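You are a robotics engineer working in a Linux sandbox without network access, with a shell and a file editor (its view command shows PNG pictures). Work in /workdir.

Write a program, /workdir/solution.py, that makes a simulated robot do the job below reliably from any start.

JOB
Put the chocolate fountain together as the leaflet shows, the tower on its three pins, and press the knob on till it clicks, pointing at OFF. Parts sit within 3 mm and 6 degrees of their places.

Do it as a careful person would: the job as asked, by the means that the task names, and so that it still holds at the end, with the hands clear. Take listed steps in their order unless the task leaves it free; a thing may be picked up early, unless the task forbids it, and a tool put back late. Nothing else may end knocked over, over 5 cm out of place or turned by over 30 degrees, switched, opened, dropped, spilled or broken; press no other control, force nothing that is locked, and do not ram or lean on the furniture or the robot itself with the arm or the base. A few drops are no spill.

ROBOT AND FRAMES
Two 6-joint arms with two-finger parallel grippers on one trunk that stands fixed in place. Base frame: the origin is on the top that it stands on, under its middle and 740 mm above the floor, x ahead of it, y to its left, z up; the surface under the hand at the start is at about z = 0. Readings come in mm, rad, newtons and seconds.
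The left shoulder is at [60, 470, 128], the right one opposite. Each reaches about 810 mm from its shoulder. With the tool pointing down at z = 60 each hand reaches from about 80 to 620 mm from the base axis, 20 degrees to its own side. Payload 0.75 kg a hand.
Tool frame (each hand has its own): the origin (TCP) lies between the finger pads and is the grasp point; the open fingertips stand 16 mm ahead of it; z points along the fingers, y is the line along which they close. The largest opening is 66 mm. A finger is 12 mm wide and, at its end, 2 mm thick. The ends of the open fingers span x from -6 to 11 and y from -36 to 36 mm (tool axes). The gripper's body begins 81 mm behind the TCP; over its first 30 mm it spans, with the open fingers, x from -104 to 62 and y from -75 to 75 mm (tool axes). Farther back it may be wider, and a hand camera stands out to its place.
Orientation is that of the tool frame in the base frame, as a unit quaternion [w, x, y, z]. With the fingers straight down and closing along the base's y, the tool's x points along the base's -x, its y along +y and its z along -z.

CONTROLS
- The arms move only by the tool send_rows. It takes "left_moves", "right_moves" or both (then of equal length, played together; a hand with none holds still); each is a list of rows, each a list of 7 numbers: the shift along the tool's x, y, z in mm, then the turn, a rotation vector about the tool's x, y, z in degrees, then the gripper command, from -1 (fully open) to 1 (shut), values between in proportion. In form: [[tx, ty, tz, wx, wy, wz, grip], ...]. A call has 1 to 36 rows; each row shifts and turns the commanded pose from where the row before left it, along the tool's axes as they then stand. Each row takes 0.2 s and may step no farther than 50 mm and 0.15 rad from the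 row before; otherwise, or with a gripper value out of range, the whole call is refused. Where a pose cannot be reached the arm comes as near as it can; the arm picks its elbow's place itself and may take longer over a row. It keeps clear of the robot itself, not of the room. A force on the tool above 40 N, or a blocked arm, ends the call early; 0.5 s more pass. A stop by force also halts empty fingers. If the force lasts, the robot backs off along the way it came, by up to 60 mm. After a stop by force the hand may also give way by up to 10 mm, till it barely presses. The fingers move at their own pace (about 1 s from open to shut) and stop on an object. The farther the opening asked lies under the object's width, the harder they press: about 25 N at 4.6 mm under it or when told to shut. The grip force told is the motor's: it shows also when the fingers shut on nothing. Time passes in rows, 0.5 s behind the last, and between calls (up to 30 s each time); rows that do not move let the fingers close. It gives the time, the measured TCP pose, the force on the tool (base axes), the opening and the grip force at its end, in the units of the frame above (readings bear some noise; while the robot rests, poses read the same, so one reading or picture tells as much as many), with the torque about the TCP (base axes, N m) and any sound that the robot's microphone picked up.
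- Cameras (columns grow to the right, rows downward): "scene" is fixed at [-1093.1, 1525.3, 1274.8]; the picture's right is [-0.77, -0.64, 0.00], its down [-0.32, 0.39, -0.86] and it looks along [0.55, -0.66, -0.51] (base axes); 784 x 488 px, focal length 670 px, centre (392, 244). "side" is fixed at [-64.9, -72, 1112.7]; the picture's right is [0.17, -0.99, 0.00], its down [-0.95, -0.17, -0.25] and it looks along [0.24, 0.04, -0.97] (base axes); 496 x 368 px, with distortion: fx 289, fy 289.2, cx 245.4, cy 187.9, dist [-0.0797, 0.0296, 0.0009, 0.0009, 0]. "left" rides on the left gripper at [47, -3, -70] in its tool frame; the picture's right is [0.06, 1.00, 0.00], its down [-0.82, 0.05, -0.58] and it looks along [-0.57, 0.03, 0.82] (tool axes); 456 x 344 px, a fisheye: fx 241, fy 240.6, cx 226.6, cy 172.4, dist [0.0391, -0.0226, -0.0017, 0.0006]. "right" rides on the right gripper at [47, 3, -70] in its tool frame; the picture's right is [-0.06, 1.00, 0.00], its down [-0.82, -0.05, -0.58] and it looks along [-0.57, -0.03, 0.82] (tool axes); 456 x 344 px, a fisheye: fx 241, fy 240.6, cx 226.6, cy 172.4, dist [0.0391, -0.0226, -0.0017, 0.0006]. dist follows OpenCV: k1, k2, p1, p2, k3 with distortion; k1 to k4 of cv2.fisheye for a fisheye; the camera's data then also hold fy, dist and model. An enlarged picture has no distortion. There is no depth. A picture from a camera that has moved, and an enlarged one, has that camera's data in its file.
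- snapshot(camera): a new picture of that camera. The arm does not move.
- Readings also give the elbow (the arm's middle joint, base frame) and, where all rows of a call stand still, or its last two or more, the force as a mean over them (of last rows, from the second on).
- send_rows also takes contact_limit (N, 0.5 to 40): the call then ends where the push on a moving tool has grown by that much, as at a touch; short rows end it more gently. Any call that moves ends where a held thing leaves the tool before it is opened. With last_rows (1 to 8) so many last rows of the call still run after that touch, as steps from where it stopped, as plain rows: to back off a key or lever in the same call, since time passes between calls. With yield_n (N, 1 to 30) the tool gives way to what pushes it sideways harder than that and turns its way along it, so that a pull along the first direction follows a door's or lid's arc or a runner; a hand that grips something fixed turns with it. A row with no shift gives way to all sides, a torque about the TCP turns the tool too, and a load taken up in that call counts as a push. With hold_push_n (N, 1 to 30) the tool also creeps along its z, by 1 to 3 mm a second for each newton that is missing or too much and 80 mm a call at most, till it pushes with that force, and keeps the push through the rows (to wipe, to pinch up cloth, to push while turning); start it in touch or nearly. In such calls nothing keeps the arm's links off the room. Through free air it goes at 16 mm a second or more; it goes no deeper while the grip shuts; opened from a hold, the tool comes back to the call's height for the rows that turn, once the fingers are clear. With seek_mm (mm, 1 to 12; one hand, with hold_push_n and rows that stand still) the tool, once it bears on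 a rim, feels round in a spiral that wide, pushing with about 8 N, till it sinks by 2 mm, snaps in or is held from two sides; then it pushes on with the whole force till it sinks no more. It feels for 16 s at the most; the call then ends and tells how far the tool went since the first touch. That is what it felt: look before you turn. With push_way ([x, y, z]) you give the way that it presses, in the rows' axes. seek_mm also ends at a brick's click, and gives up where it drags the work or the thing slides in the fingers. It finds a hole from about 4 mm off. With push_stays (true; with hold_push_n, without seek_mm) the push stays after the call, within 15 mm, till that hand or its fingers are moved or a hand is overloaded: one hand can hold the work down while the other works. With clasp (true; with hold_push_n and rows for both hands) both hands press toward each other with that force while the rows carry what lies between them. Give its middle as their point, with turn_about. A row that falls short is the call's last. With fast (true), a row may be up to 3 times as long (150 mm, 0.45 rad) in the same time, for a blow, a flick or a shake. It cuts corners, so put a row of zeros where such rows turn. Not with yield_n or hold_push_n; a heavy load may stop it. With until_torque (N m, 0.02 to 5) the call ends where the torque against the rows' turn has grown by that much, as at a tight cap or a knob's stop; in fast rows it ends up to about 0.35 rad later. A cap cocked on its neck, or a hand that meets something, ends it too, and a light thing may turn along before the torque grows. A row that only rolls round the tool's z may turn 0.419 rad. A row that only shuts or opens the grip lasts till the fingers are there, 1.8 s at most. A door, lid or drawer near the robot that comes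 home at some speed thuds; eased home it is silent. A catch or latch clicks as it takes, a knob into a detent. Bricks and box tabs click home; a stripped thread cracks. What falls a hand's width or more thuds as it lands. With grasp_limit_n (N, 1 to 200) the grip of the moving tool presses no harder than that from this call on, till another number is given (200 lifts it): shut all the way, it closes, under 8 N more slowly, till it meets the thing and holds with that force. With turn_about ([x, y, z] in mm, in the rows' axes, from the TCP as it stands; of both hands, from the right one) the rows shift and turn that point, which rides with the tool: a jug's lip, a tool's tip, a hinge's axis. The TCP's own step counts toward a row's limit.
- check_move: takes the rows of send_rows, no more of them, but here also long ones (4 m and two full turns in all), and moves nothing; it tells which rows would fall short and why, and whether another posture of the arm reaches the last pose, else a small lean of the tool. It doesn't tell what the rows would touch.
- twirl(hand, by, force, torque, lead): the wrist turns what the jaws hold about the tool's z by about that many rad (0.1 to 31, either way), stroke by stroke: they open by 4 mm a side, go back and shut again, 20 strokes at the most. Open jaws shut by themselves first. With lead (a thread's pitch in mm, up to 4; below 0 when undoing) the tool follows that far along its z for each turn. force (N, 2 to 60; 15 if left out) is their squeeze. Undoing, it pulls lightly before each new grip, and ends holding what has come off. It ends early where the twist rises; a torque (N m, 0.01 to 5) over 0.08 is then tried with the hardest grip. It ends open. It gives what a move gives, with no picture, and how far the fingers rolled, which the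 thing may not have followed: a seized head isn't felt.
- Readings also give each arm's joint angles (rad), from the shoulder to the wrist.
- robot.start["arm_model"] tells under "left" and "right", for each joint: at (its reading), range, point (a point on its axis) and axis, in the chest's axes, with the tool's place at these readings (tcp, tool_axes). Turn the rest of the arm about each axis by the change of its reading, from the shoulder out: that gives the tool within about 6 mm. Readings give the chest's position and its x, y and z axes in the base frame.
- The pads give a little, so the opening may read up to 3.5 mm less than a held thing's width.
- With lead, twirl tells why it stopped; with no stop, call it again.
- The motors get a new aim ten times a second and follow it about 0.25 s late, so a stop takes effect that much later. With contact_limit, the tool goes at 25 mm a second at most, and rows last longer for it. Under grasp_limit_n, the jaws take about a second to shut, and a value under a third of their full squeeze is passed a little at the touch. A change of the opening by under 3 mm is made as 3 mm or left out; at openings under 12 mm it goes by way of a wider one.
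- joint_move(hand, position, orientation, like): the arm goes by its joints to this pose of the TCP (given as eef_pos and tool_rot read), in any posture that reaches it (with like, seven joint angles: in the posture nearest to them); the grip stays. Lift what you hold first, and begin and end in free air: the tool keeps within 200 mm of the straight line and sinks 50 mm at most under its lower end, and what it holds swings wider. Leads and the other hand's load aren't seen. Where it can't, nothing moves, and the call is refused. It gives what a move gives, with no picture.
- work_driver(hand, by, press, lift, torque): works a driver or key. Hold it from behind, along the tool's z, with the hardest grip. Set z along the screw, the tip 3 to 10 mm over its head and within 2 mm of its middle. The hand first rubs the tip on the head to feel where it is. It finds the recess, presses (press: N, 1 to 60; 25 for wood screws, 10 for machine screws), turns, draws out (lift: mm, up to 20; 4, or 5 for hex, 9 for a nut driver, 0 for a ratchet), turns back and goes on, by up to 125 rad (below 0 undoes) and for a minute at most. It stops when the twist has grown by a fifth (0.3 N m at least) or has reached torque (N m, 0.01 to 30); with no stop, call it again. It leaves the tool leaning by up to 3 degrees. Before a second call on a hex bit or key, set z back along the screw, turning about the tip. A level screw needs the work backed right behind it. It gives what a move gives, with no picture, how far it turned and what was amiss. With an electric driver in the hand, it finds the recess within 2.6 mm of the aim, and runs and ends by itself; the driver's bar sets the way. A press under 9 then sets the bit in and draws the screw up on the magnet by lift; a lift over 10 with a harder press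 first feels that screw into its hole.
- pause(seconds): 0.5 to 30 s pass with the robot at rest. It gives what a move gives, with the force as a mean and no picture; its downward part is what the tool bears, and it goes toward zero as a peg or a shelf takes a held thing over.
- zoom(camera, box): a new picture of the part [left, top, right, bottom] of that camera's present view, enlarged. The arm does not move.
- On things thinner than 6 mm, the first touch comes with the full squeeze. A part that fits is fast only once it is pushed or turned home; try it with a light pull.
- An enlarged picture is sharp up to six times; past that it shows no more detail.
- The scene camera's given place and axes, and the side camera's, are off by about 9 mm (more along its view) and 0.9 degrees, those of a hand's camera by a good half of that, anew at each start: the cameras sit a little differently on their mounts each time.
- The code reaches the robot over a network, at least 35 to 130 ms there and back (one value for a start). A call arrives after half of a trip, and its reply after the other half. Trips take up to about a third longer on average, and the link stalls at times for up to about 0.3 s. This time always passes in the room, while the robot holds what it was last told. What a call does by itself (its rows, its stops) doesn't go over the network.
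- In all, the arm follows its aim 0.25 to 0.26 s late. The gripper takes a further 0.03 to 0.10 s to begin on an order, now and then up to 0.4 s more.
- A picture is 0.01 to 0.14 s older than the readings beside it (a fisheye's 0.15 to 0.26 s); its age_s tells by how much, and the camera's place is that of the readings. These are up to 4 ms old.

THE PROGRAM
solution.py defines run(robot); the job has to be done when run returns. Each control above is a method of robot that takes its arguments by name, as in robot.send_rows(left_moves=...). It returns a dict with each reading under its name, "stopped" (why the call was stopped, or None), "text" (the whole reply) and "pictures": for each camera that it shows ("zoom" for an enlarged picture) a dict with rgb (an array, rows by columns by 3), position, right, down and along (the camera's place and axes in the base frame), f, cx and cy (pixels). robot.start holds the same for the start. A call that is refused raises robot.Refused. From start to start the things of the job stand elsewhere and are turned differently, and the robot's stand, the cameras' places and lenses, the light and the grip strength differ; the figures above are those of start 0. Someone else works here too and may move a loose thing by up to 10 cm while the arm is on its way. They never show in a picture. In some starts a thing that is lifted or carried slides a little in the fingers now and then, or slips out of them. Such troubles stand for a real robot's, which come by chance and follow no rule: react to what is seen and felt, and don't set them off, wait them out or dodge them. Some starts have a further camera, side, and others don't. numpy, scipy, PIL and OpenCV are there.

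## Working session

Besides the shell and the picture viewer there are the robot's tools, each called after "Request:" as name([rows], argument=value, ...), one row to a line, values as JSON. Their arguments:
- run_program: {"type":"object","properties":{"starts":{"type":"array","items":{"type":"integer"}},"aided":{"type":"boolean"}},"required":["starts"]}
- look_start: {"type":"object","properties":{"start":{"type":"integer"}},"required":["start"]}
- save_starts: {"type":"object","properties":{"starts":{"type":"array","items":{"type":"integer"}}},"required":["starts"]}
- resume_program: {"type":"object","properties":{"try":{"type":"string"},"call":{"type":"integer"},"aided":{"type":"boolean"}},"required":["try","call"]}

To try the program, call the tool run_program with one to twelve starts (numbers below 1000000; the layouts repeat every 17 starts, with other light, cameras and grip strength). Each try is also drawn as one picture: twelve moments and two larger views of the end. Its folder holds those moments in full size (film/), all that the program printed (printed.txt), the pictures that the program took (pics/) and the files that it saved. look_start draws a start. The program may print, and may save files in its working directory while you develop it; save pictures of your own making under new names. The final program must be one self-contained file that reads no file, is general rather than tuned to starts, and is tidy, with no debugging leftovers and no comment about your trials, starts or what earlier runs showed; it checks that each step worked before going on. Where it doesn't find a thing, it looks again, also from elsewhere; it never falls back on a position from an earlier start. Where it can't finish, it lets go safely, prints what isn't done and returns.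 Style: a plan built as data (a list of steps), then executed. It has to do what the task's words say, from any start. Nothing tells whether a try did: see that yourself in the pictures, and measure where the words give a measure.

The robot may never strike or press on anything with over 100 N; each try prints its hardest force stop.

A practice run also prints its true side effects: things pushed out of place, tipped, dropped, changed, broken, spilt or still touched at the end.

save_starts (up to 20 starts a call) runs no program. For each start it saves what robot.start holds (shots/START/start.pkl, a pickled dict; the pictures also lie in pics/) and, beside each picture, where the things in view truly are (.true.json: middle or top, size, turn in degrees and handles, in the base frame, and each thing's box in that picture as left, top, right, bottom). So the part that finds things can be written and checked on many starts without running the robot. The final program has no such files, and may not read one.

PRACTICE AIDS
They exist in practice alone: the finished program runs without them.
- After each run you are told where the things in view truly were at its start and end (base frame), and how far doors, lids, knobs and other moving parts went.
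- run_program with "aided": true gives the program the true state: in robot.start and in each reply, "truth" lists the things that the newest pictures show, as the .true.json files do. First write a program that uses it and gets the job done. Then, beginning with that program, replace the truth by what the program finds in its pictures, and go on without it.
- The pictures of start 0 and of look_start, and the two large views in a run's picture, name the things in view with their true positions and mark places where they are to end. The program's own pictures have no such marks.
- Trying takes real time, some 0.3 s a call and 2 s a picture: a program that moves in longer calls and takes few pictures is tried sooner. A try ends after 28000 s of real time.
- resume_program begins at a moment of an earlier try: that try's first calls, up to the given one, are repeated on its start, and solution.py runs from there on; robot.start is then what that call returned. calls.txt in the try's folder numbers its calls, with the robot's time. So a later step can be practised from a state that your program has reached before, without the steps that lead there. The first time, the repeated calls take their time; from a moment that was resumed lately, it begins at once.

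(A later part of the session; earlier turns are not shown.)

```bash
cd /workdir; ls; wc -l src/*.py; diff -rq src old/src_041; cat src/i_spotting.py
```

```text
build.py
dev
old
pics
runs
shots
solution.py
src
start0
v
   110 src/a_geometry.py
   172 src/b_shapes.py
    93 src/c_parts.py
   185 src/d_pictures.py
    91 src/e_arm.py
   112 src/f_world.py
   164 src/g_motion.py
   127 src/h_planning.py
   152 src/i_spotting.py
   218 src/j_eyes.py
    23 src/k_plan.py
   145 src/m_grasps.py
   373 src/n_worker.py
    13 src/z_run.py
  1978 total
Files src/e_arm.py and old/src_041/e_arm.py differ
Files src/i_spotting.py and old/src_041/i_spotting.py differ
Files src/j_eyes.py and old/src_041/j_eyes.py differ
Files src/m_grasps.py and old/src_041/m_grasps.py differ
# ----------------------------------------------------------------------------------------------
# Spotting things: each cell of the table is scored by how well a thing standing there fits the pictures
# ----------------------------------------------------------------------------------------------

CELL = 6.0
CELLS = np.mgrid[-100:850:CELL, -750:750:CELL, 0:1].transpose(1, 2, 3, 0)[:, :, 0]
GOOD_SCORE = 0.42

# How a standing part looks from afar: its colour, its radii at some heights, and how vague that outline is.
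Look = namedtuple("Look", "colour rings blur")
LOOKS = {
    "base": Look("red", [(72, 14), (62, 57)], 7),
    "basin": Look("pale", [(54, 0), (86, 34)], 5),
    "auger": Look("pale", [(9, z) for z in range(10, 158, 18)], 8),
    "tower": Look("brown", [(40, 2), *((27 - z / 15, z) for z in range(46, 170, 15))], 7),
    "large tier": Look("pale", [(62, 0), (25, 38)], 5),
    "middle tier": Look("pale", [(50, 0), (22, 34)], 5),
    "small tier": Look("pale", [(39, 0), (19, 30)], 5),
    "crown": Look("brown", [(19, 0), (29, 28)], 5),
    "knob": Look("pale", [(15, 0), (15, 17)], 5),
}


def standing(name):
    """The poses over a cell in which a part stands."""
    return [frame(STAND_HEIGHT * (name == "auger") * UP)]


def lying(name):
    """The poses in which a part lies on its side, with its middle over a cell."""
    (low_radius, low), *_, (high_radius, high) = LOOKS[name].rings
    pose = frame(axes=rot_y(np.pi / 2 + np.arctan2(low_radius - high_radius, high - low))) @ frame(-(low + high) / 2 * UP)
    return [upright(-part_balls(name, pose)[:, 2].min() * UP, yaw) @ pose for yaw in around(36)]


def ramp(values, low, high):
    return np.clip((values - low) / (high - low), 0, 1).astype(np.float32)


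def grown(image, pixels):
    return cv2.dilate(image.astype(np.float32), cv2.getStructuringElement(cv2.MORPH_ELLIPSE, (2 * pixels + 1,) * 2))


def colours(rgb):
    """How much the pixels have of each colour, judged against the table's wood, which takes out light and cast."""
    logs = np.log(cv2.GaussianBlur(rgb.astype(np.float32), (0, 0), 1.0) + 8)
    red, yellow, light = logs[..., 0] - logs[..., 1], logs[..., 1] - logs[..., 2], logs[..., 0]
    woody = (red > 0.12) & (red < 0.6) & (yellow > 0.4) & (light > 4)
    wood = [np.median(a[woody]) for a in (red, yellow, light)] if woody.sum() > 500 else [0.33, 0.7, 5.0]
    red, yellow, light = red / wood[0], yellow / wood[1], light - wood[2]
    pale = ramp((red + 2 * yellow) / 3, 0.9, 0.1) * ramp(light, -1.2, -0.7)
    body = ramp(red - yellow, 0.5, 1.5) * ramp(light, -1.3, -0.7)
    return {"pale": pale, "red": np.maximum(body, pale * grown(body, 12)),      # the red base has a pale top
            "brown": ramp(light, -0.25, -0.9) * ramp(red, 0.3, 0.9) * ramp(yellow - red, 0.3, -0.1),
            "wood": ramp(yellow, 0.35, 0.6) * ramp(light, -1.2, -0.9) * ramp(red - yellow, 1, 0.5)}


def silhouette(picture, blocks, pose):
    mask = np.zeros(picture.rgb.shape[:2], np.uint8)
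    for block in blocks:
        corners = apply(pose, block.corners)
        if (corners[:, 2] > 1).any():
            halfway = (corners[:, None] + corners[None, ::max(1, len(corners) // 8)]).reshape(-1, 3) / 2
            pixels = picture.project(np.vstack([corners, halfway])).clip(-3000, 3000)
            cv2.fillConvexPoly(mask, cv2.convexHull(pixels.round().astype(np.int32)), 1)
    return mask


def outline(look, sights):
    """Points of a part's outline and their normals, by side (each has its opposite), line of sight and number."""
    radii, heights = np.transpose(look.rings)
    flanks = np.arange(1, len(radii) - 1)
    turns = np.concatenate([around(16)[:8], 0 * flanks])[:, None]
    across = unit(np.cross(sights, UP))[:, None]
    normals = np.cos(turns) * across + np.sin(turns) * np.cross(across, sights[:, None])
    normals = np.array([normals, -normals])
    ring = (norm(normals[..., :2], axis=-1, keepdims=True) * radii + normals[..., 2:] * heights).argmax(-1)
    ring[..., 8:] = flanks
    return unit(normals * [1, 1, 0]) * radii[ring, None] + heights[ring, None] * UP, normals


class View:
    """A picture of the table with its camera's pose; only its clear pixels count."""

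    def __init__(self, picture, camera, covered):
        self.picture, self.camera, self.colours = picture, camera, colours(picture.rgb)
        pixels = np.indices(covered.shape)[::-1].reshape(2, -1).T
        self.clear = (1 - grown(covered, 4)) * picture.holds(pixels, 1).reshape(covered.shape)

    def read(self, points, image):
        """An image's values at points of the base frame, and whether they are clear."""
        pixels = self.picture.project(apply(inv(self.camera), points.reshape(-1, 3))).clip(0, self.picture.size - 1)
        u, v = pixels.round().astype(int).T
        return image[v, u].reshape(points.shape[:-1]), self.clear[v, u].reshape(points.shape[:-1])

    def scores(self, look, rest):
        """By cell: the contrast along the outline of a part resting there, and the weight of that finding."""
        colour, middles = self.colours[look.colour], CELLS + apply(rest, np.mean(look.rings, axis=0)[1] * UP)
        near, shown = self.read(middles, grown(colour, 14))
        tried, scores = (near > 0.3) & (shown > 0), np.zeros_like(shown)
        edges, normals = outline(look, unit(middles[tried] - self.camera[:3, 3]) @ rest[:3, :3])
        edges, normals = apply(rest, edges), normals @ rest[:3, :3].T
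        inner, inner_clear = self.read(CELLS[tried][:, None] + edges - look.blur * normals, colour)
        outer, outer_clear = self.read(CELLS[tried][:, None] + edges + look.blur * normals, colour)
        seen = inner_clear * outer_clear
        contrast = np.where(seen, np.clip((inner - outer) / 0.4, -1, 1), 1)
        contrast = 0.3 * contrast + 0.7 * np.minimum(contrast, contrast[::-1])
        scores[tried] = (seen * contrast).sum((0, 2)) / (seen.sum((0, 2)) + 1e-6)
        shown[tried] = seen.mean((0, 2)) ** 2
        return scores, shown * np.minimum(1, 450 / norm(middles - self.camera[:3, 3], axis=-1)) ** 2


def spot_part(views, name, rest, free):
    """The score and pose at the free cell on which the views agree best; each of them may be off by a few cells."""
    findings = [view.scores(LOOKS[name], rest) for view in views]
    weights = 0.3 + sum(grown(weight, 3) for _, weight in findings)
    agreed = free * sum(grown(scores * weight, 3) for scores, weight in findings) / weights
    near = norm(CELLS - CELLS.reshape(-1, 3)[agreed.argmax()], axis=-1) < 6 * CELL
    sharp = cv2.GaussianBlur(sum(scores.clip(0) ** 2 * weight for scores, weight in findings), (0, 0), 1.5)
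    place = np.average(CELLS[near], 0, sharp[near] ** 4 + 1e-12)
    yaw = panel_turn(views, place) if name == "base" else 0
    return agreed.max(), upright(place, yaw) @ rest


def panel_turn(views, place):
    """The turn of the base, by where its red panel sticks out."""
    yaws = around(120)
    points = np.array([apply(upright(place, yaw), np.mgrid[-140:-89:10, -30:31:10, 25:26].reshape(3, -1).T) for yaw in yaws])
    red, clear = np.transpose([view.read(points, view.colours["red"]) for view in views], (1, 2, 0, 3))
    return yaws[((red * clear).sum((1, 2)) / (clear.sum((1, 2)) + 20)).argmax()]


def spot_leaflet(views):
    """The leaflet's foot: a pale strip of its width where no picture shows wood, with wood before and beside it."""
    wood, pale = (np.max([np.prod(view.read(CELLS, view.colours[colour]), axis=0) for view in views], axis=0)
                  for colour in ("wood", "pale"))
    bare = wood - pale * (1 - wood)
    half = BOARD[:, 1].max()
    offsets = np.mgrid[-45:46, -45:46].transpose(1, 2, 0) * CELL
    options = []
    for yaw in rad(np.arange(-45, 46, 3)):
        x, y = (offsets @ rot_z(yaw)[:2, :2]).transpose(2, 0, 1)
        strip, within, beside = (x > 0) & (x < 40), np.abs(y) < half, (np.abs(y) > half) & (np.abs(y) < half + 30)
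        zones = [(-1, strip & within), (1, (x < 0) & (x > -30) & within), (0.5, strip & beside),
                 (-0.5, strip & within & (np.abs(y) > half - 30))]
        scores = cv2.filter2D(bare, -1, sum(weight * zone / zone.sum() for weight, zone in zones).astype(np.float32)) / 3
        options.append((scores.max(), upright(CELLS.reshape(-1, 3)[scores.argmax()], yaw)))
    return max(options, key=lambda option: option[0])


def footprint(name):
    return norm(BULKS[name][0].corners[:, :2], axis=1).max()
```

```bash
cd /workdir; cat src/j_eyes.py
```

```text
# ----------------------------------------------------------------------------------------------
# Looking: every fit of a known thing improves the knowledge of the thing and of the arm
# ----------------------------------------------------------------------------------------------

ON_TABLE = spread_of([15, 15, 0.3], [0.2, 0.2, 6])
ROUND_ON_TABLE = spread_of([10, 10, 0.3], [0.2, 0.2, 0.1])
SLACK = spread_of(0.5, 0.3)
SLIDE = spread_of([3, 0.3, 3], [1.5, 6, 1.5])     # in the tool's axes
SWING = spread_of([3, 1.5, 3], 5)
GOOD_MATCH = 0.43
SURE_MATCH = 0.62

FOLD = {"basin": 3, "tower": 3, "auger": 1, "knob": 1}     # the parts that are not round, and their symmetry
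ROLLING = ("tower", "knob")                                # those of them that can roll between the pads unnoticed

Shot = namedtuple("Shot", "side joints picture")


def bounds(name):
    """A ball around a thing, in its own frame."""
    corners = np.vstack([block.corners for block in BULKS[name]])
    middle = (corners.min(0) + corners.max(0)) / 2
    return middle, norm(corners - middle, axis=1).max()


class Eyes:
    def __init__(self, robot, world, arms):
        self.robot, self.world, self.arms = robot, world, arms
        self.lens = {side: Picture(robot.start["pictures"][side]) for side in SIDES}
        self.keyed = {"base", "leaflet"}    # the things whose turn about their axis is known

    def things(self):
        return [name for name in SHAPES if name in self.world.slot]

    def shape(self, name):
        return SHAPES[name] + RIDGES.get(name, []) if name in self.keyed else SHAPES[name][:1]

    def shoot(self, side):
        return Shot(side, dict(self.world.joints), Picture(self.robot.snapshot(camera=side)["pictures"][side]))

    def close_up(self, side, point, radius):
        """A picture of a ball in the base frame, enlarged where that shows more."""
        lens, seen = self.lens[side], apply(self.world.pose(None, side + " camera"), point)
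        half = max(38, max(radius, 40) * lens.f[0] / norm(seen))
        if half > 125:
            return self.shoot(side).picture
        u, v = np.clip(lens.project(seen)[0], half, lens.size - half)
        reply = self.robot.zoom(camera=side, box=[round(a) for a in (u - half, v - half, u + half, v + half)])
        return Picture(reply["pictures"]["zoom"])

    def portrait(self, side, name, margin=8):
        middle, radius = bounds(name)
        return self.close_up(side, apply(self.world.pose(name), middle), radius + margin)

    def recall(self, joints):
        for side in SIDES:
            self.world.move_arm(side, joints[side])

    def screens(self, side, name):
        """The shapes that may hide a thing from a camera, with their poses."""
        camera = side + " camera"
        middle, radius = bounds(name)
        target = apply(self.world.pose(name, camera), middle)
        screens = [(finger_shape(self.arms.gap(each)) + (HAND_SHAPE if each != side else []), self.world.pose(each, camera))
                   for each in SIDES]
        for other in self.things():
            pose, (middle, reach) = self.world.pose(other, camera), bounds(other)
            centre = apply(pose, middle)
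            nearest = target * np.clip(centre @ target / (target @ target), 0, 1)
            if other != name and norm(centre - nearest) < radius + reach:
                screens.append((SHAPES[other], pose))
        return screens

    def fit(self, name, side, picture):
        camera = side + " camera"
        return fit_shape(picture, self.shape(name), self.world.pose(name, camera),
                         2 * self.world.doubt(name, camera) + SLACK, self.screens(side, name))

    def measure(self, name, side, picture):
        """Fits a thing near where it is thought to be, and learns from that if the fit is good."""
        fit = self.fit(name, side, picture)
        good = fit.match > GOOD_MATCH and fit.count >= 20 and fit.surprise() < 25
        log("measure", name, side, good, round(fit.match, 2), fit.count, round(fit.surprise(), 1), six_of(inv(fit.guess) @ fit.pose) * ROW_UNITS, fit=fit)
        if good:
            self.world.learn(name, side + " camera", fit.pose, fit.information, fit.pull)
        return good

    def track(self, name, side, picture):
        """Measures a held part, which may have slid or swung between the pads."""
        self.world.loosen(name, spread_of(0.2, 0.3))
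        calm, spread = self.fit(name, side, picture), self.world.spread.copy()
        to_part = adjoint(inv(self.world.local[name]) @ frame(TIP))
        self.world.loosen(name, to_part @ SLIDE @ to_part.T)
        slid = self.fit(name, side, picture)
        log("SLID" if slid.match >= calm.match + 0.04 or calm.surprise() >= 6 else ". calm", name, calm.match, slid.match, calm.surprise(), six_of(inv(slid.guess) @ slid.pose) * ROW_UNITS)
        if slid.match < calm.match + 0.04 and calm.surprise() < 6:
            self.world.spread = spread
        if slid.match < SURE_MATCH or slid.surprise() > 12:
            self.try_swings(name, side, picture, to_part @ (SLIDE + SWING) @ to_part.T, max(slid.match, GOOD_MATCH) + 0.05)
        return self.measure(name, side, picture)

    def try_swings(self, name, side, picture, looseness, to_beat):
        """Turns a held part about the pads in many ways, and keeps the one that fits best if it beats a match."""
        start = self.world.local[name]
        options = [(to_beat, start, self.world.spread.copy())]
        self.world.loosen(name, looseness)
        for swing in product(rad([0, -18, 18]), repeat=3):
            self.world.local[name] = frame(TIP, rot(swing)) @ frame(-TIP) @ start
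            options.append((self.fit(name, side, picture).match - 0.05 * norm(swing), self.world.local[name], self.world.spread))
        log("SWINGS", name, np.argmax([option[0] for option in options]), np.array([option[0] for option in options]))
        _, self.world.local[name], self.world.spread = max(options, key=lambda option: option[0])

    def watch(self, name, marks, sides):
        """Looks at a part and at some marks near it, first with the working hand; tells whether it and a mark were seen."""
        seen = set()
        middle, radius = bounds(name)
        for side in sides:
            own = side == sides[0]
            picture = self.close_up(side, apply(self.world.pose(name), middle / 2), radius + (30 if own else 15))
            for each in (name, *marks) if own else (*marks, name):
                if self.track(each, side, picture) if self.world.parent[each] == side else self.measure(each, side, picture):
                    seen.add(each)
            if name in ROLLING and name in seen & self.keyed and unit(self.world.pose(side + " camera", name)[:3, 3])[2] > 0.4:
                self.find_turn(name, side, rad(np.arange(-30, 31, 10)), 0.15)
        return name in seen and (len(seen) > 1 or not marks)

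    def recognise(self, name, side):
        """Measures a part in a close picture, with its turn if it is not round."""
        picture = self.portrait(side, name, 15)
        if name in FOLD and name not in self.keyed:
            placed = name == "auger" or self.measure(name, side, picture)
            if not (placed and self.find_turn(name, side, np.arange(0, 2 * np.pi / FOLD[name], rad(10)))):
                return False
            self.keyed.add(name)
        return self.measure(name, side, picture)

    def find_turn(self, name, side, yaws, loyalty=0.0):
        """Finds how a part is turned about its axis by its pins, holes, blade or pointer.

        It tries from some turns; that which the part is thought to have counts more by the loyalty.
        """
        camera = side + " camera"
        pose, doubt = self.world.pose(name, camera), 2 * self.world.doubt(name, camera) + SLACK
        doubt[5], doubt[:, 5], doubt[5, 5] = 0, 0, rad(6) ** 2
        foot = apply(self.world.pose(name), 10 * UP)
        picture = self.portrait(side, name, 15) if name == "auger" else self.close_up(side, foot, 45)
        screens = self.screens(side, name) + [(SHAPES[name][:1], pose)]
        on_stand = name == "auger" and norm(self.world.pose(name, "stand")[:2, 3]) < 15
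        marks, options = SHAPES[name][1:] + [STAND] * int(on_stand), []
        for yaw in yaws:
            turn = adjoint(upright(0 * UP, -yaw))
            fit = fit_shape(picture, marks, pose @ upright(0 * UP, yaw), turn @ doubt @ turn.T, screens, 2)
            options.append((fit.match * min(1, fit.count / 20) - 0.003 * fit.surprise(), yaw, fit))
        merit, _, best = max(options, key=lambda option: option[0] + loyalty * (option[1] == 0))
        log("roll" if loyalty else "turn", name, side, np.array([option[0] for option in options]), best.count, merit, np.degrees(yaw_of(inv(pose) @ best.pose)), fit=best if best.count else None)
        if merit < GOOD_MATCH:
            return False
        self.world.turn(name, yaw_of(inv(pose) @ best.pose))
        self.world.loosen(name, spread_of(0, [0, 0, 3]))
        self.world.learn(name, camera, best.pose, best.information, best.pull)
        return True

    def find_fingers(self, shot):
        """Learns how the camera sits on its hand from the open fingers in its picture."""
        camera = shot.side + " camera"
        guess, spread = self.world.pose(shot.side, camera), spread_of([4.5, 4.5, 2], 0.3)
        fingers = finger_shape(self.arms.gap(shot.side))
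        fit = max((fit_shape(shot.picture, fingers, guess @ frame(depth * UP), spread) for depth in range(-9, 10, 3)),
                  key=lambda fit: fit.match)
        log("fingers", shot.side, round(fit.match, 2), six_of(inv(guess) @ fit.pose) * ROW_UNITS)
        if fit.match > GOOD_MATCH:
            self.world.learn(shot.side, camera, fit.pose, fit.information / 4, fit.pull / 4)

    def view(self, shot, name):
        """A picture to look for a thing in, without what the robot and the other known things cover."""
        camera = shot.side + " camera"
        covers = [(finger_shape(self.arms.gap(shot.side)), self.world.pose(shot.side, camera))]
        covers += [([block], self.world.pose(None, camera) @ pose) for pose, block in ROBOT_BULKS[:1]]
        covers += [(ARM_FOOT, self.world.pose(side + " shoulder", camera)) for side in SIDES]
        covers += [(BULKS[other], self.world.pose(other, camera)) for other in self.things() if other != name]
        covered = np.any([silhouette(shot.picture, *cover) for cover in covers], axis=0)
        return View(shot.picture, self.world.pose(camera), covered)

    def free_cells(self, name, ruled_out):
        """The cells where a part has room beside the other things, and which are not near a place ruled out."""
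        cells = CELLS.reshape(-1, 3) + 5 * UP
        distances = [block.distance(apply(self.world.pose(None, other), cells)) - 0.7 * footprint(name)
                     for other in self.things() if other != name and not self.world.parent[other] for block in BULKS[other]]
        distances += [norm(cells - place, axis=1) - 40 for place in (0 * UP, *ruled_out)]
        return np.min(distances, axis=0).reshape(CELLS.shape[:2]) > 0

    def in_each(self, shots):
        """Goes through earlier pictures with the arms as they were then."""
        now = dict(self.world.joints)
        for shot in shots:
            self.recall(shot.joints)
            yield shot
        self.recall(now)

    def spot(self, shots, name, least_score=GOOD_SCORE, ruled_out=()):
        """Looks for a thing anywhere on the table in some pictures; tells whether it was found."""
        views = [self.view(shot, name) for shot in self.in_each(shots)]
        score, pose = spot_leaflet(views) if name == "leaflet" else spot_part(views, name, self.free_cells(name, ruled_out))
        log("spot", name, score, pose[:3, 3])
        if score < least_score:
            return False
        self.world.put(name, None, pose, ON_TABLE if name == "base" else ROUND_ON_TABLE)
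        self.keyed -= {name} - {"base", "leaflet"}
        if name == "auger":
            self.world.put("stand", None, shifted(pose, -STAND_HEIGHT * UP), ROUND_ON_TABLE)
        elif name != "leaflet":     # print and blade would mislead the fit
            for shot in self.in_each(sorted(shots, key=lambda shot: self.slant(shot, name))):
                self.measure(name, shot.side, shot.picture)
        return True

    def slant(self, shot, name):
        tool = self.world.local[shot.side + " shoulder"] @ links(shot.joints[shot.side])[2]
        return norm(self.world.pose(name)[:2, 3] - tool[:2, 3])
```

```bash
cd /workdir; cat src/n_worker.py
```

```text
# ----------------------------------------------------------------------------------------------
# Doing the job
# ----------------------------------------------------------------------------------------------

SURVEY = {"right": [(260, -90), (400, -130), (260, -320), (100, -200)],
          "left": [(380, 150), (480, 330), (280, 420), (150, 220)]}
FAR_PLACES = {"right": [(520, -250), (400, -500), (100, -520), (-50, -200)],
              "left": [(600, 200), (600, 520), (350, 620), (20, 200)]}
SURVEY_ORDER = ["basin", "tower", "base", "leaflet", "large tier", "middle tier", "small tier", "crown", "auger", "knob"]
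VIEWS = {"auger": ((55, 45, 65), (240, 280)), "tower": ((35, 45, 25), (260, 300)), "base": ((35, 45, 25), (300, 340)),
         "flat": ((25, 35, 15, 45), (230, 270)), "seated": ((60, 50, 70, 40), (240, 280, 330, 390)),
         "table": ((20, 10, 30, 40, 50), (430, 380, 480))}     # slants in degrees, and distances
IN_HAND = spread_of([0.8, 0.8, 0.8], [1.0, 1.0, 1.5])
LET_GO = spread_of(1.5, [1.5, 1.5, 4])
SEATED = spread_of([0.7, 0.7, 0.3], [0.4, 0.4, 60])
ROUNDS = 12


class Worker:
    def __init__(self, robot):
        self.robot, self.world = robot, World()
        self.arms = Arms(robot, self.world)
        self.eyes = Eyes(robot, self.world, self.arms)
        self.unsure = {"base", *FOLD}       # the parts that need a close look before they are used
        self.grasp = None                   # that of the hand which is at a part or holds it
        self.tries_with_grasp = 0

    # Going and looking

    def room(self, side, **options):
        return Room(self.world, side, self.arms.gap(side), **options)

    def go(self, side, joints, pace=35):
        self.arms.regain_aim(side)
        if np.abs(joints - self.world.joints[side]).max() > 0.03:
            self.arms.swing(side, self.room(side).route(joints), pace)

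    def free_hands(self, point):
        """The empty hands, the nearer to a point first."""
        free = [side for side in SIDES if side not in (self.world.parent.get(name) for name in HOLDS)]
        return sorted(free, key=lambda side: norm(self.world.pose(side + " shoulder")[:2, 3] - point[:2]))

    def look_down(self, side, point):
        """A picture of the table around a point, in a list that is empty if there is no place to take it from."""
        self.go(OTHER[side], HOME if self.world.surveyed else self.world.joints[OTHER[side]])
        for joints in islice(self.room(side).viewpoints(np.array([*point[:2], 0.0]), *VIEWS["table"], 260), 1):
            self.go(side, joints)
            return [self.eyes.shoot(side)]
        return []

    def survey(self):
        shots = []
        for side in SIDES:
            self.arms.regain_aim(side)
        for side, points in SURVEY.items():
            own = [shot for point in points for shot in self.look_down(side, point)]
            self.eyes.find_fingers(self.eyes.shoot(side))
            self.go(side, HOME)
            shots += own
        missing = [name for name in SURVEY_ORDER if not self.eyes.spot(shots, name)]
        log("missing", missing)
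        for name in missing:
            self.search(name, earlier_shots=shots)
            self.unsure.add(name)
        self.world.surveyed = True

    def examine(self, name):
        """Takes close looks at a part where it is thought to be; tells whether it is there."""
        middle, radius = bounds(name)
        target = apply(self.world.pose(name), middle)
        kind = "seated" if self.world.parent[name] else name if name in VIEWS else "flat"
        bearing, looks = None, 0
        for side in self.free_hands(target) * 2:
            view = next(self.room(side, other_postures=[HOME]).viewpoints(target, *VIEWS[kind], radius + 25, bearing), None)
            if view is not None and looks < 2:
                self.go(OTHER[side], HOME)
                self.go(side, view)
                bearing, looks = heading(target - self.world.pose(side + " camera")[:3, 3]), looks + 1
                if self.eyes.recognise(name, side):
                    self.unsure.discard(name)
                    return True
        return False

    def search(self, name, first_places=(), earlier_shots=()):
        """Looks all over the table for a thing, and closely wherever it seems to be, at ever fainter signs."""
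        places = [(side, place) for place in first_places for side in self.free_hands(place)]
        places += [(side, point) for points in (FAR_PLACES, SURVEY) for side in self.free_hands(UP) for point in points[side]]
        shots, ruled_out = list(earlier_shots), []
        for side, point in places:
            shots += self.look_down(side, point)
            if shots and self.eyes.spot(shots, name, GOOD_SCORE * 0.98 ** len(shots), ruled_out):
                if not self.world.surveyed or self.examine(name):
                    return
                ruled_out.append(self.world.pose(name)[:3, 3])
        raise Trouble(f"the {name} is not to be found")

    def find(self, name):
        if name in self.unsure and not self.examine(name):
            self.search(name, [self.world.pose(name)[:3, 3]])

    def forget(self, name):
        """Has a part looked at anew, its turn included."""
        self.unsure.add(name)
        self.eyes.keyed.discard(name)

    def off_seat(self, step):
        """A part's shift (mm), lean and turn (degrees) from the nearest of its seats."""
        pose = inv(frame(step.seat)) @ self.world.pose(step.part, step.onto)
        turn = 0 if step.turns == ANY else abs(wrap(yaw_of(pose), 2 * np.pi / step.turns))
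        return pose[:3, 3], np.degrees(lean_of(pose)), np.degrees(turn)

    def seated(self, step):
        shift, lean, turn = self.off_seat(step)
        if step.clicks:
            return self.arms.clicked and self.world.parent[step.part] == step.onto and turn < 4.5
        return self.world.parent[step.part] == step.onto and norm(shift) < 2.8 and lean < 4 and turn < 5.5

    # Taking a part

    def sight(self, name, side):
        if not self.eyes.measure(name, side, self.eyes.portrait(side, name)):
            self.unsure.add(name)
            raise Trouble(f"the {name} is not where it was")

    def grip(self, name, grasp):
        side = grasp.side

        def tool():
            return self.world.pose(name) @ grasp.pose

        away = behind if self.world.parent[name] else hover
        self.go(OTHER[side], HOME)
        self.go(side, self.world.joints_for(side, away(tool())))
        self.arms.open_to(side, grasp.opening)
        self.sight(name, side)
        self.grasp, self.tries_with_grasp = grasp, 0
        self.arms.glide(side, tool() + 0.35 * (away(tool()) - tool()))
        self.sight(name, side)
        self.arms.glide(side, tool(), 4)
        self.arms.trim(side, tool(), PAD, 0.7, 3)
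        self.sight(name, side)
        self.arms.trim(side, tool(), PAD, 1.2, 2)
        self.arms.set_grip(side, SHUT)
        log("gap", name, self.arms.gap(side), grasp.width)
        if not -4.5 < self.arms.gap(side) - grasp.width < 2:
            raise Trouble(f"the fingers missed the {name}")
        self.world.hang(name, side)
        self.world.loosen(name, IN_HAND)

    def lift(self, step):
        """Raises the held part till it is free of the fountain or well over the table."""
        side, shift = self.grasp.side, self.off_seat(step)[0]
        if not self.fast(step):
            rise = step.height - shift[2] if norm(shift[:2]) < 30 else min(LIFT, LIFT + 15 - self.world.pose(step.part)[2, 3])
            self.arms.glide(side, shifted(self.world.pose(side), max(rise, 0) * UP), 5)
        self.eyes.track(step.part, side, self.eyes.portrait(side, step.part))

    def fast(self, step):
        """Whether the part has clicked home; from then on it can only be turned."""
        return step.clicks and self.arms.clicked

    # Setting it down

    def set_down(self, step, move):
        name, side, other = step.part, move.grasp.side, OTHER[move.grasp.side]
        height, gates = (step.height, step.gates) if move.onto else (LIFT, ())
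        marks = [move.onto] + [each.part for each in PLAN[:PLAN.index(step)] if each.onto == move.onto == "tower"][-1:]
        sides = [side]

        def tool_at(height, twist=0.0):
            return self.world.pose(move.onto) @ move.seat @ upright(height * UP, twist) @ inv(self.world.local[name])

        def over_seat():
            return (inv(move.seat) @ self.world.pose(name, move.onto))[2, 3]

        def look():
            seen = self.eyes.watch(name, marks if move.onto else [], sides)
            log("look", seen, six_of(inv(move.seat) @ self.world.pose(name, move.onto)) * ROW_UNITS, self.arms.gap(side))
            return seen

        def pass_gate(gate, twist):
            if not 0 < over_seat() - gate < 15:
                self.arms.glide(side, tool_at(gate + 5, twist))
                look()
            self.arms.trim(side, tool_at(gate + 3, twist), self.world.local[name][:3, 3], 0.5, 5)
            log("at gate", six_of(inv(move.seat) @ self.world.pose(name, move.onto)) * ROW_UNITS)
            for depth in (4, 7):
                if over_seat() > gate - 3:
                    self.arms.glide(side, tool_at(gate - depth, twist), 2, 0)
            look()
            if over_seat() > gate - 2.5:
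                self.arms.seek(side, 6, 3)
                look()
                self.arms.regain_aim(side)
            if over_seat() > gate - 2.5:
                return False
            self.world.turn(name, -twist)
            return True

        def first():
            return behind(tool_at(0)) if step.clicks and move.onto else tool_at(height)

        postures = self.check_hold(name, first(), tool_at(0))
        if norm(self.arms.miss(side, first(), PAD)) > 20:
            self.go(other, HOME)
            self.go(side, postures[0], 25)
        if move.onto and self.post_watcher(other, step, postures):
            sides.append(other)
        seen = look()
        self.check_hold(name, tool_at(0), *(tool_at(gate + 5) for gate in gates))
        self.tries_with_grasp += 1
        if move.onto and not seen:
            self.unsure.add(move.onto)
            raise Trouble(f"the {name} and the {move.onto} are not seen together")
        for gate in gates:
            if over_seat() > gate - 2.5 and not any(pass_gate(gate, twist) for twist in rad(step.twists)):
                raise Trouble(f"the {name} does not go down")
        for depth in (0.5, 3):
            if over_seat() > 1:
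                self.arms.glide(side, tool_at(-depth), 4, 0)
        look()
        if step.clicks and move.onto:
            self.press(side)
        elif over_seat() > 2:
            self.arms.push(side, 5)
            look()
            if over_seat() > 2.5:
                raise Trouble(f"the {name} does not go home")
        self.let_go(name, move.onto)
        if not look():
            self.unsure.add(name)

    def check_hold(self, name, *tools):
        """The postures for some poses of the working hand, which a part that has slid may put out of its reach."""
        grasp = self.grasp
        postures = [self.world.joints_for(grasp.side, tool) for tool in tools]
        spare = self.room(grasp.side, other_postures=[HOME]).working_room(postures, grasp.opening) - grasp.room
        log("hold", name, spare, min(leeway(joints).min() for joints in postures))
        if spare < -6 or min(leeway(joints).min() for joints in postures) < -OVERREACH:
            raise Trouble(f"the {name} has slid too far in the fingers")
        return postures

    def post_watcher(self, side, step, working_postures):
        """Brings the free hand's camera to where it sees the seat from the side."""
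        target = apply(self.world.pose(step.onto), np.add(step.seat, (step.gates[-1] + 10) * UP))
        bearing = heading(links(working_postures[-1])[2][:3, 2])
        view = next(self.room(side, other_postures=working_postures).viewpoints(target, *VIEWS["seated"], 100, bearing), None)
        if view is not None:
            self.go(side, view)
        return view is not None

    def press(self, side):
        for force in (17, 21, 25, 29):
            if not self.arms.clicked:
                self.arms.push(side, force)
        if not self.arms.clicked:
            raise Trouble("the knob does not click")

    def turn_home(self, step):
        """Turns the gripped knob about its shaft till it points at OFF."""
        name, side = step.part, self.grasp.side
        for _ in range(3):
            self.eyes.watch(name, [step.onto], [side])
            pose, error = self.world.pose(name), yaw_of(self.world.pose(name, step.onto))
            log("turning", np.degrees(error))
            if abs(error) > rad(1):
                self.arms.glide(side, pose @ upright(0 * UP, -error) @ inv(self.world.local[name]), 4, 0)
        self.let_go(name, step.onto)
        self.unsure.add(name)

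    def let_go(self, name, onto):
        side = self.grasp.side
        self.arms.regain_aim(side)
        self.world.hang(name, onto)
        self.world.loosen(name, LET_GO)
        self.leave(behind if onto else hover)

    def leave(self, away):
        side = self.grasp.side
        self.arms.open_to(side, self.grasp.opening)
        self.grasp = None
        self.arms.glide(side, away(self.world.pose(side)))

    # Steps, and trouble on the way

    def back_off(self, step):
        """Brings the working hand clear after trouble. A part that it still holds stays in it."""
        if self.grasp is None:
            return
        name, side = step.part, self.grasp.side
        self.arms.take(self.robot.pause(seconds=1))
        self.arms.regain_aim(side)
        if self.world.parent[name] != side:
            self.unsure.add(name)
            self.leave(hover)
        elif self.arms.gap(side) > self.grasp.width / 2:
            self.lift(step)
        else:
            log("LOST", name, self.world.pose(name)[:3, 3], self.arms.gap(side))
            shift = self.off_seat(step)[0]
            onto, place = (step.onto, step.seat) if norm(shift[:2]) < 15 else (None, self.world.pose(name)[:3, 3] * [1, 1, 0])
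            self.world.put(name, onto, upright(place), spread_of([8, 8, 4], [4, 4, 0.1]))
            self.forget(name)
            self.leave(hover)

    def advance(self, step):
        """One move of a part toward its seat; tells whether it was there already."""
        name = step.part
        self.find(step.onto)
        self.find(name)
        if self.seated(step):
            self.world.learn(name, step.onto, upright(step.seat, yaw_of(self.world.local[name])), inv(SEATED))
            return True
        stuck = bool(self.grasp) and self.tries_with_grasp > 1
        move = Chooser(self.world, step, self.grasp).choose(by_table=stuck)
        log("move", name, move.grasp.side, move.cost, move.onto, move.seat[:3, 3], (self.world.pose(name) @ move.grasp.pose)[:3, 2])
        if self.grasp is None:
            self.grip(name, move.grasp)
            self.lift(step)
        if self.fast(step):
            self.turn_home(step)
        else:
            self.set_down(step, move)
        if stuck and not move.onto:
            self.forget(name)
        return False

    def carry_out(self, step):
        troubled = False
        for _ in range(ROUNDS):
            try:
                if troubled:
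                    self.back_off(step)
                    troubled = False
                if self.advance(step):
                    return
            except (Trouble, self.robot.Refused) as trouble:
                print(f"{step.part}: {trouble}")
                log("TROUBLE", trouble)
                troubled = True
        raise Trouble(f"the {step.part} does not come to its place")

    def inspect(self):
        """A last look at the whole fountain; tells the steps that have come undone."""
        for step in PLAN:
            self.world.loosen(step.part, spread_of(1, 1))
        target = apply(self.world.pose("base"), (-30, 0, 130))
        for side in self.free_hands(target):
            view = next(self.room(side).viewpoints(target, (60, 50, 70, 40), (330, 380, 430), 170, 0.0), None)
            if view is not None:
                self.go(side, view)
                picture = self.eyes.close_up(side, target, 150)
                for name in ("base", *(step.part for step in PLAN)):
                    self.eyes.measure(name, side, picture)
                break
        log("inspect", [np.hstack(self.off_seat(step)).round(1).tolist() for step in PLAN])
        return [step for step in PLAN if not self.seated(step)]

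    def retire(self, to_do):
        """Lets go of what is still held, on the table or else where it comes to bear, and brings both hands clear."""
        for step in to_do[:1] * 2:
            with suppress(Trouble, self.robot.Refused):
                self.back_off(step)
                if self.grasp:
                    self.set_down(step, Chooser(self.world, step, self.grasp).set_aside())
        if self.grasp:
            with suppress(Trouble, self.robot.Refused):
                for _ in range(4):
                    self.arms.seek(self.grasp.side, 3, 1)
                self.let_go(to_do[0].part, None)
        for side in SIDES * 2:
            with suppress(Trouble, self.robot.Refused):
                self.go(side, HOME)
```

```bash
cd /workdir; cat src/m_grasps.py src/k_plan.py src/z_run.py src/f_world.py
```

```text
# ----------------------------------------------------------------------------------------------
# Choosing a hand and a grasp with which a part can be taken and also set down
# ----------------------------------------------------------------------------------------------

PAD = TIP - 4 * UP                  # the point of the tool that comes to a part's axis
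LIFT = 45.0
RELAY_COST = 5.0

# A hold: the height and width at which the pads close, how much wider they open, and the tilts of the hand
# in degrees, the best liked first. It is tried from so many sides and needs so much room.
Hold = namedtuple("Hold", "height width margin tilts sides room", defaults=(ANY, 9.0))
HOLDS = {
    "basin": [Hold(18.5, 59.1, 7, (10, 0, 20, -10, -20))],
    "auger": [Hold(130.0, 21.0, 22, (20, 30, 10, 40, 50))],
    "tower": [Hold(152.0, 30.7, 22, (30, 40, 20, 50, 60)), Hold(119.0, 36.9, 22, (40, 50, 60))],
    "large tier": [Hold(34.5, 51.0, 15, (40, 35, 45, 50, -40, -50))],
    "middle tier": [Hold(30.5, 45.0, 20, (35, 30, 40, 45, 50, -40, -50))],
    "small tier": [Hold(26.5, 39.0, 22, (25, 15, 35, 45, 50, -30, -45))],
    "crown": [Hold(25.0, 58.0, 8, (20, 10, 30, 40, 50, -30))],
    "knob": [Hold(11.5, 28.6, 12, (25, 35, -15, 20, -25, -10, 45, -5))],
}
CRAMPED_HOLDS = {"knob": [Hold(11.5, 28.6, 5, (57, 55), 180, 4.0)]}     # from the side, under the basin's rim

Grasp = namedtuple("Grasp", "side pose width opening room dislike")     # the pose is the tool's, in the part's frame
Move = namedtuple("Move", "cost grasp onto seat")                       # onto None is the table


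def grasps(name, holds):
    """The basin is held across two of its pins, every other part across its axis."""
    for k, hold in enumerate(holds):
        if name == "basin":
            lines = [(polar(-PIN_CIRCLE / 2, pin), pin + flip) for pin in THIRDS for flip in (0, np.pi)]
        else:
            lines = [(0 * UP, azimuth) for azimuth in around(hold.sides)]
        for (i, tilt), (middle, azimuth) in product(enumerate(hold.tilts), lines):
            axes = pointing(azimuth, rad(tilt))
            pose = frame(middle + hold.height * UP - axes @ PAD, axes)
            if min((block.distance(apply(pose, HAND_BALLS[:, :3])) - HAND_BALLS[:, 3]).min() for block in BULKS[name]) > 4:
                opening = min(FULLY_OPEN, hold.width + hold.margin)
                yield from (Grasp(side, pose, hold.width, opening, hold.room, 0.25 * i + 0.5 * k) for side in SIDES)


def behind(tool, distance=55.0):
    return shifted(tool, -distance * tool[:3, 2])


def hover(tool):
    """The pose from which the open hand comes to a part on the table."""
    return shifted(behind(tool), 25 * UP)


class Chooser:
    """Plans a part's next move: to its seat if one grasp will do, else to a spot on the table where it is taken anew."""

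    def __init__(self, world, step, held):
        self.world, self.step, self.known = world, step, {}
        self.rooms = {side: Room(world, side, without=[step.part], other_postures=[HOME]) for side in SIDES}
        self.grasps = list(grasps(step.part, HOLDS[step.part]))
        self.seats = seats(step) + [upright(step.seat, rad(yaw)) for yaw in (-1.5, 1.5, -3, 3) if held and step.clicks]
        self.goals = [world.pose(step.onto) @ seat for seat in self.seats]
        if step.part in CRAMPED_HOLDS and np.isinf(self.rates(self.goals[:1], step.height, behind)).all():
            self.grasps += [grasp for grasp in grasps(step.part, CRAMPED_HOLDS[step.part])
                            if self.rate(grasp, self.goals[0] @ grasp.pose, step.height, behind) < np.inf]
        if held:
            self.grasps.append(held._replace(pose=inv(world.local[step.part])))
            self.taking = np.append(np.full(len(self.grasps) - 1, np.inf), 0)
        else:
            rise, away = (step.height, behind) if world.parent[step.part] else (LIFT, hover)
            self.taking = self.rates([world.pose(step.part)], rise, away)[0]

    def rate(self, grasp, tool, rise, away):
        """The awkwardness of the postures at a grasp, away from it and up by a rise; infinite if they don't work."""
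        key = (grasp.side, grasp.room, rise, *tool[:3].round(2).ravel().tolist())
            postures, cost = [], 0.0
            for each in (tool, away(tool), shifted(tool, rise / 2 * UP), shifted(tool, rise * UP)):
                if cost < np.inf:
                    postures.append(self.world.joints_for(grasp.side, each))
                    cost = max(cost, strain(postures[-1]))
            if cost < np.inf:
                spare = self.rooms[grasp.side].working_room(postures, grasp.opening) - grasp.room
                cost += 3 * np.exp(-spare / 6) if spare > 0 else np.inf
            self.known[key] = cost + grasp.dislike / 2

    def rates(self, poses, rise, away, among=None):
        """A table of ratings, by the part's pose and the grasp."""
        return np.array([[self.rate(grasp, pose @ grasp.pose, rise, away) if among is None or among[k] else np.inf
                          for k, grasp in enumerate(self.grasps)] for pose in poses])

    def best(self, costs, onto, places):
        place, grasp = np.unravel_index(costs.argmin(), costs.shape)
        return Move(costs.min(), self.grasps[grasp], onto, places[place])

    def spots(self, sides):
        """Free spots on the table, first those that these hands reach with ease."""
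        points = np.mgrid[120:560:35, -330:500:35, 0:1].reshape(3, -1).T.astype(float)
        room = self.rooms["left"]
        free = np.min([room.free(points + height * UP, room.obstacles + room.feet) for height in (10, 40, 80, 130)], axis=0)
        free -= footprint(self.step.part)
        start = self.world.pose(self.step.part)[:3, 3]

        def effort(side, point):
            outward = heading(point - self.world.local[side + " shoulder"][:3, 3])
            return min(strain(self.world.joints_for(side, frame(point + 30 * UP, pointing(outward, rad(tilt))))) + tilt / 40
                       for tilt in (0, 20, 40))

        costs = [sum(min((effort(side, point) for side in group), default=0) for group in sides) + 4 * np.exp(-each / 50)
                 + 0.003 * norm(point - start) if each > 30 else np.inf for point, each in zip(points, free)]
        chosen = []
        for k in np.argsort(costs):
            if costs[k] < np.inf and all(norm(points[k] - other) > 60 for other in chosen):
                chosen.append(points[k])
                yield points[k]

    def set_aside(self):
        """The move that stands the held part on the table; if the hand cannot come so low, it is let go just above."""
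        for gap, spot in product((0, 5, 10), islice(self.spots([{self.grasps[-1].side}]), 8)):
            stands = [upright(spot + gap * UP, yaw) for yaw in around(ANY)]
            move = self.best(self.rates(stands, LIFT, hover, np.isfinite(self.taking)), None, stands)
            if move.cost < np.inf:
                return move
        raise Trouble(f"there is no room for the {self.step.part}")

    def choose(self, by_table=False):
        step, start = self.step, self.world.pose(self.step.part)
        askew = np.array([[40 * abs(wrap(yaw_of(seat), 2 * np.pi / step.turns))] for seat in self.seats])
        turning = np.array([[0.05 * abs(wrap(yaw_of(inv(start) @ goal)))] for goal in self.goals])
        setting = self.rates(self.goals, step.height, behind) + askew
        best = self.best(self.taking + setting + turning + (np.inf if by_table else 0), step.onto, self.seats)
        setting = setting.min(0)
        ends = [np.isfinite(self.taking), np.isfinite(setting)]
        floor = self.taking.min() + setting.min() + RELAY_COST * (4 if step.part == "auger" else 1)
        for spot in islice(self.spots([{self.grasps[k].side for k in np.flatnonzero(end)} for end in ends]), 6):
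            if best.cost < floor + 3 or floor == np.inf:
                break
            stands = [upright(spot, yaw) for yaw in around(ANY)]
            standing = self.rates(stands, LIFT, hover, ends[0] | ends[1])
            onward = (standing + setting).min(1, keepdims=True) + floor - self.taking.min() - setting.min()
            best = min(best, self.best(self.taking + standing + onward, None, stands), key=lambda move: move.cost)
        if best.cost < np.inf:
            return best
        if self.world.parent[step.part] in SIDES:
            return self.set_aside()
        raise Trouble(f"no hand can bring the {step.part} to its place")
# ----------------------------------------------------------------------------------------------
# The leaflet's steps
# ----------------------------------------------------------------------------------------------

# A part goes onto another at a seat, in one of so many turns. It comes straight down from a height over
# the seat. At each gate (also a height) a hole meets what goes into it; there it is tried with one twist
# (degrees) after another till it sinks. Some parts are pressed till they click.
Step = namedtuple("Step", "part onto seat turns height gates twists clicks", defaults=((0, 0), False))
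ANY = 36
PLAN = [
    Step("basin", "base", (0, 0, 61.8), 3, 40, (28.6, 10.4)),
    Step("auger", "base", (0, 0, 72.0), 4, 30, (18.2,), twists=(0, 0, 7, -7, 14, -14)),
    Step("tower", "basin", (0, 0, 11.9), 3, 169, (158.4, 14)),
    Step("large tier", "tower", (0, 0, 38.1), ANY, 136, (103.6, 37.9)),
    Step("middle tier", "tower", (0, 0, 80.0), ANY, 98, (65.7, 34)),
    Step("small tier", "tower", (0, 0, 118.0), ANY, 64, (31.7,)),
    Step("crown", "tower", (0, 0, 154), ANY, 24, (12,)),
    Step("knob", "base", (*SHAFT[:2], 30.3), 1, 22, (11.3,), clicks=True),
]


def seats(step):
    return [upright(step.seat, yaw) for yaw in around(step.turns)]
def run(robot):
    worker = Worker(robot)
    to_do = list(PLAN)
    try:
        worker.survey()
        while to_do:
            worker.carry_out(to_do[0])
            to_do.pop(0)
        to_do = worker.inspect()
    except Exception as error:
        print(f"Giving up: {error}")
    worker.retire(to_do)
    print("Not in place: " + ", ".join(step.part for step in to_do) if to_do else "The fountain is put together.")
# ----------------------------------------------------------------------------------------------
# What is known of the world: a tree of poses with one Kalman filter over all their errors
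# ----------------------------------------------------------------------------------------------

JOINT_ERRORS = np.diag(rad([0.8, 0.6, 0.7, 2.0, 1.2, 2.2]) ** 2)
FOOT_ERROR = spread_of(2.5, 0.25)
MOUNT_ERROR = spread_of(4.5, 0.5)
WOBBLE = spread_of(0.6, 0.15)       # what no calibration explains; it changes as the joints move
WOBBLE_RANGE = 0.6
FIT_ERROR = spread_of(0.1, 0.1)
DEPTH_ERROR = 0.004                 # of the distance: sizes are known no better


class World:
    """Each name has a pose in its parent's frame (None is the base frame) and six errors in its own."""

    def __init__(self):
        self.parent, self.local, self.slot = {}, {}, {}
        self.spread = np.zeros((0, 0))
        self.joints, self.joint_errors = {}, {}
        self.surveyed = False

    def add_arm(self, side, shoulder, joints, mount):
        self.joints[side], self.joint_errors[side] = joints, np.zeros(6)
        self.put(side + " shoulder", None, frame(shoulder), FOOT_ERROR)
        self.put(side + " joints", side + " shoulder", np.eye(4), JOINT_ERRORS)
        self.put(side, side + " joints", np.eye(4), WOBBLE)
        self.put(side + " camera", side, mount, MOUNT_ERROR)

    def put(self, name, parent, local, spread):
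        """Sets a pose anew, forgetting all that was known of it."""
        if name not in self.slot:
            self.slot[name] = slice(len(self.spread), len(self.spread) + 6)
            self.spread = block_diag(self.spread, spread)
        slot = self.slot[name]
        self.spread[slot], self.spread[:, slot] = 0, 0
        self.spread[slot, slot] = spread
        self.parent[name], self.local[name] = parent, local

    def loosen(self, name, spread):
        self.spread[self.slot[name], self.slot[name]] += spread

    def turn(self, name, yaw):
        """Turns a thing's frame about its own axis; what is known of that axis stays."""
        change = np.eye(len(self.spread))
        change[self.slot[name], self.slot[name]] = adjoint(upright(0 * UP, -yaw))
        self.spread = change @ self.spread @ change.T
        self.local[name] = self.local[name] @ upright(0 * UP, yaw)

    def trace(self, name):
        """A pose in the base frame, and how it moves with each of the errors."""
        if name is None:
            return np.eye(4), np.zeros((6, len(self.spread)))
        pose, rates = self.trace(self.parent[name])
        if name.endswith(" joints"):
            side = name.split()[0]
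            axes, points, tool = links(self.joints[side] + self.joint_errors[side])
            rates[:, self.slot[name]] = adjoint(pose) @ np.hstack([np.cross(points, axes), axes]).T
            return pose @ tool, rates
        pose = pose @ self.local[name]
        rates[:, self.slot[name]] = adjoint(pose)
        return pose, rates

    def relate(self, name, seen_from):
        (pose, rates), (origin, origin_rates) = self.trace(name), self.trace(seen_from)
        return inv(origin) @ pose, adjoint(inv(pose)) @ (rates - origin_rates)

    def pose(self, name, seen_from=None):
        return self.relate(name, seen_from)[0]

    def doubt(self, name, seen_from=None):
        rates = self.relate(name, seen_from)[1]
        return rates @ self.spread @ rates.T

    def hang(self, name, parent):
        """From now on the thing moves with another parent."""
        local, rates = self.relate(name, parent)
        change = np.eye(len(self.spread))
        change[self.slot[name]] = rates
        self.spread = change @ self.spread @ change.T
        self.parent[name], self.local[name] = parent, local

    def move_arm(self, side, joints):
        kept = np.exp(-norm(joints - self.joints[side]) / WOBBLE_RANGE)
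        slot = self.slot[side]
        self.spread[slot] *= kept
        self.spread[:, slot] *= kept
        self.loosen(side, (1 - kept ** 2) * WOBBLE)
        self.local[side] = nudge(kept * six_of(self.local[side]))
        self.joints[side] = joints

    def learn(self, name, seen_from, pose, information, pull=np.zeros(6)):
        """Takes in a measured pose with its information matrix and the pull that was left on it."""
        expected, rates = self.relate(name, seen_from)
        shared = self.spread @ rates.T
        depth = np.pad(DEPTH_ERROR * inv(pose)[:3, 3], (0, 3))
        gain = shared @ inv(information @ (rates @ shared + FIT_ERROR + np.outer(depth, depth)) + np.eye(6))
        change = gain @ (information @ six_of(inv(expected) @ pose) + pull)
        self.spread -= gain @ information @ shared.T
        self.spread = (self.spread + self.spread.T) / 2
        for each, slot in self.slot.items():
            if each.endswith(" joints"):
                self.joint_errors[each.split()[0]] += change[slot]
            else:
                self.local[each] = self.local[each] @ nudge(change[slot])

    def joints_for(self, side, tool):
        """The joint readings at which the tool truly has this pose."""
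        return solve_joints(inv(self.local[side + " shoulder"]) @ tool @ inv(self.local[side])) - self.joint_errors[side]

    def balls(self, side, joints, tool_balls):
        return arm_balls(self.local[side + " shoulder"], joints + self.joint_errors[side], tool_balls)
```

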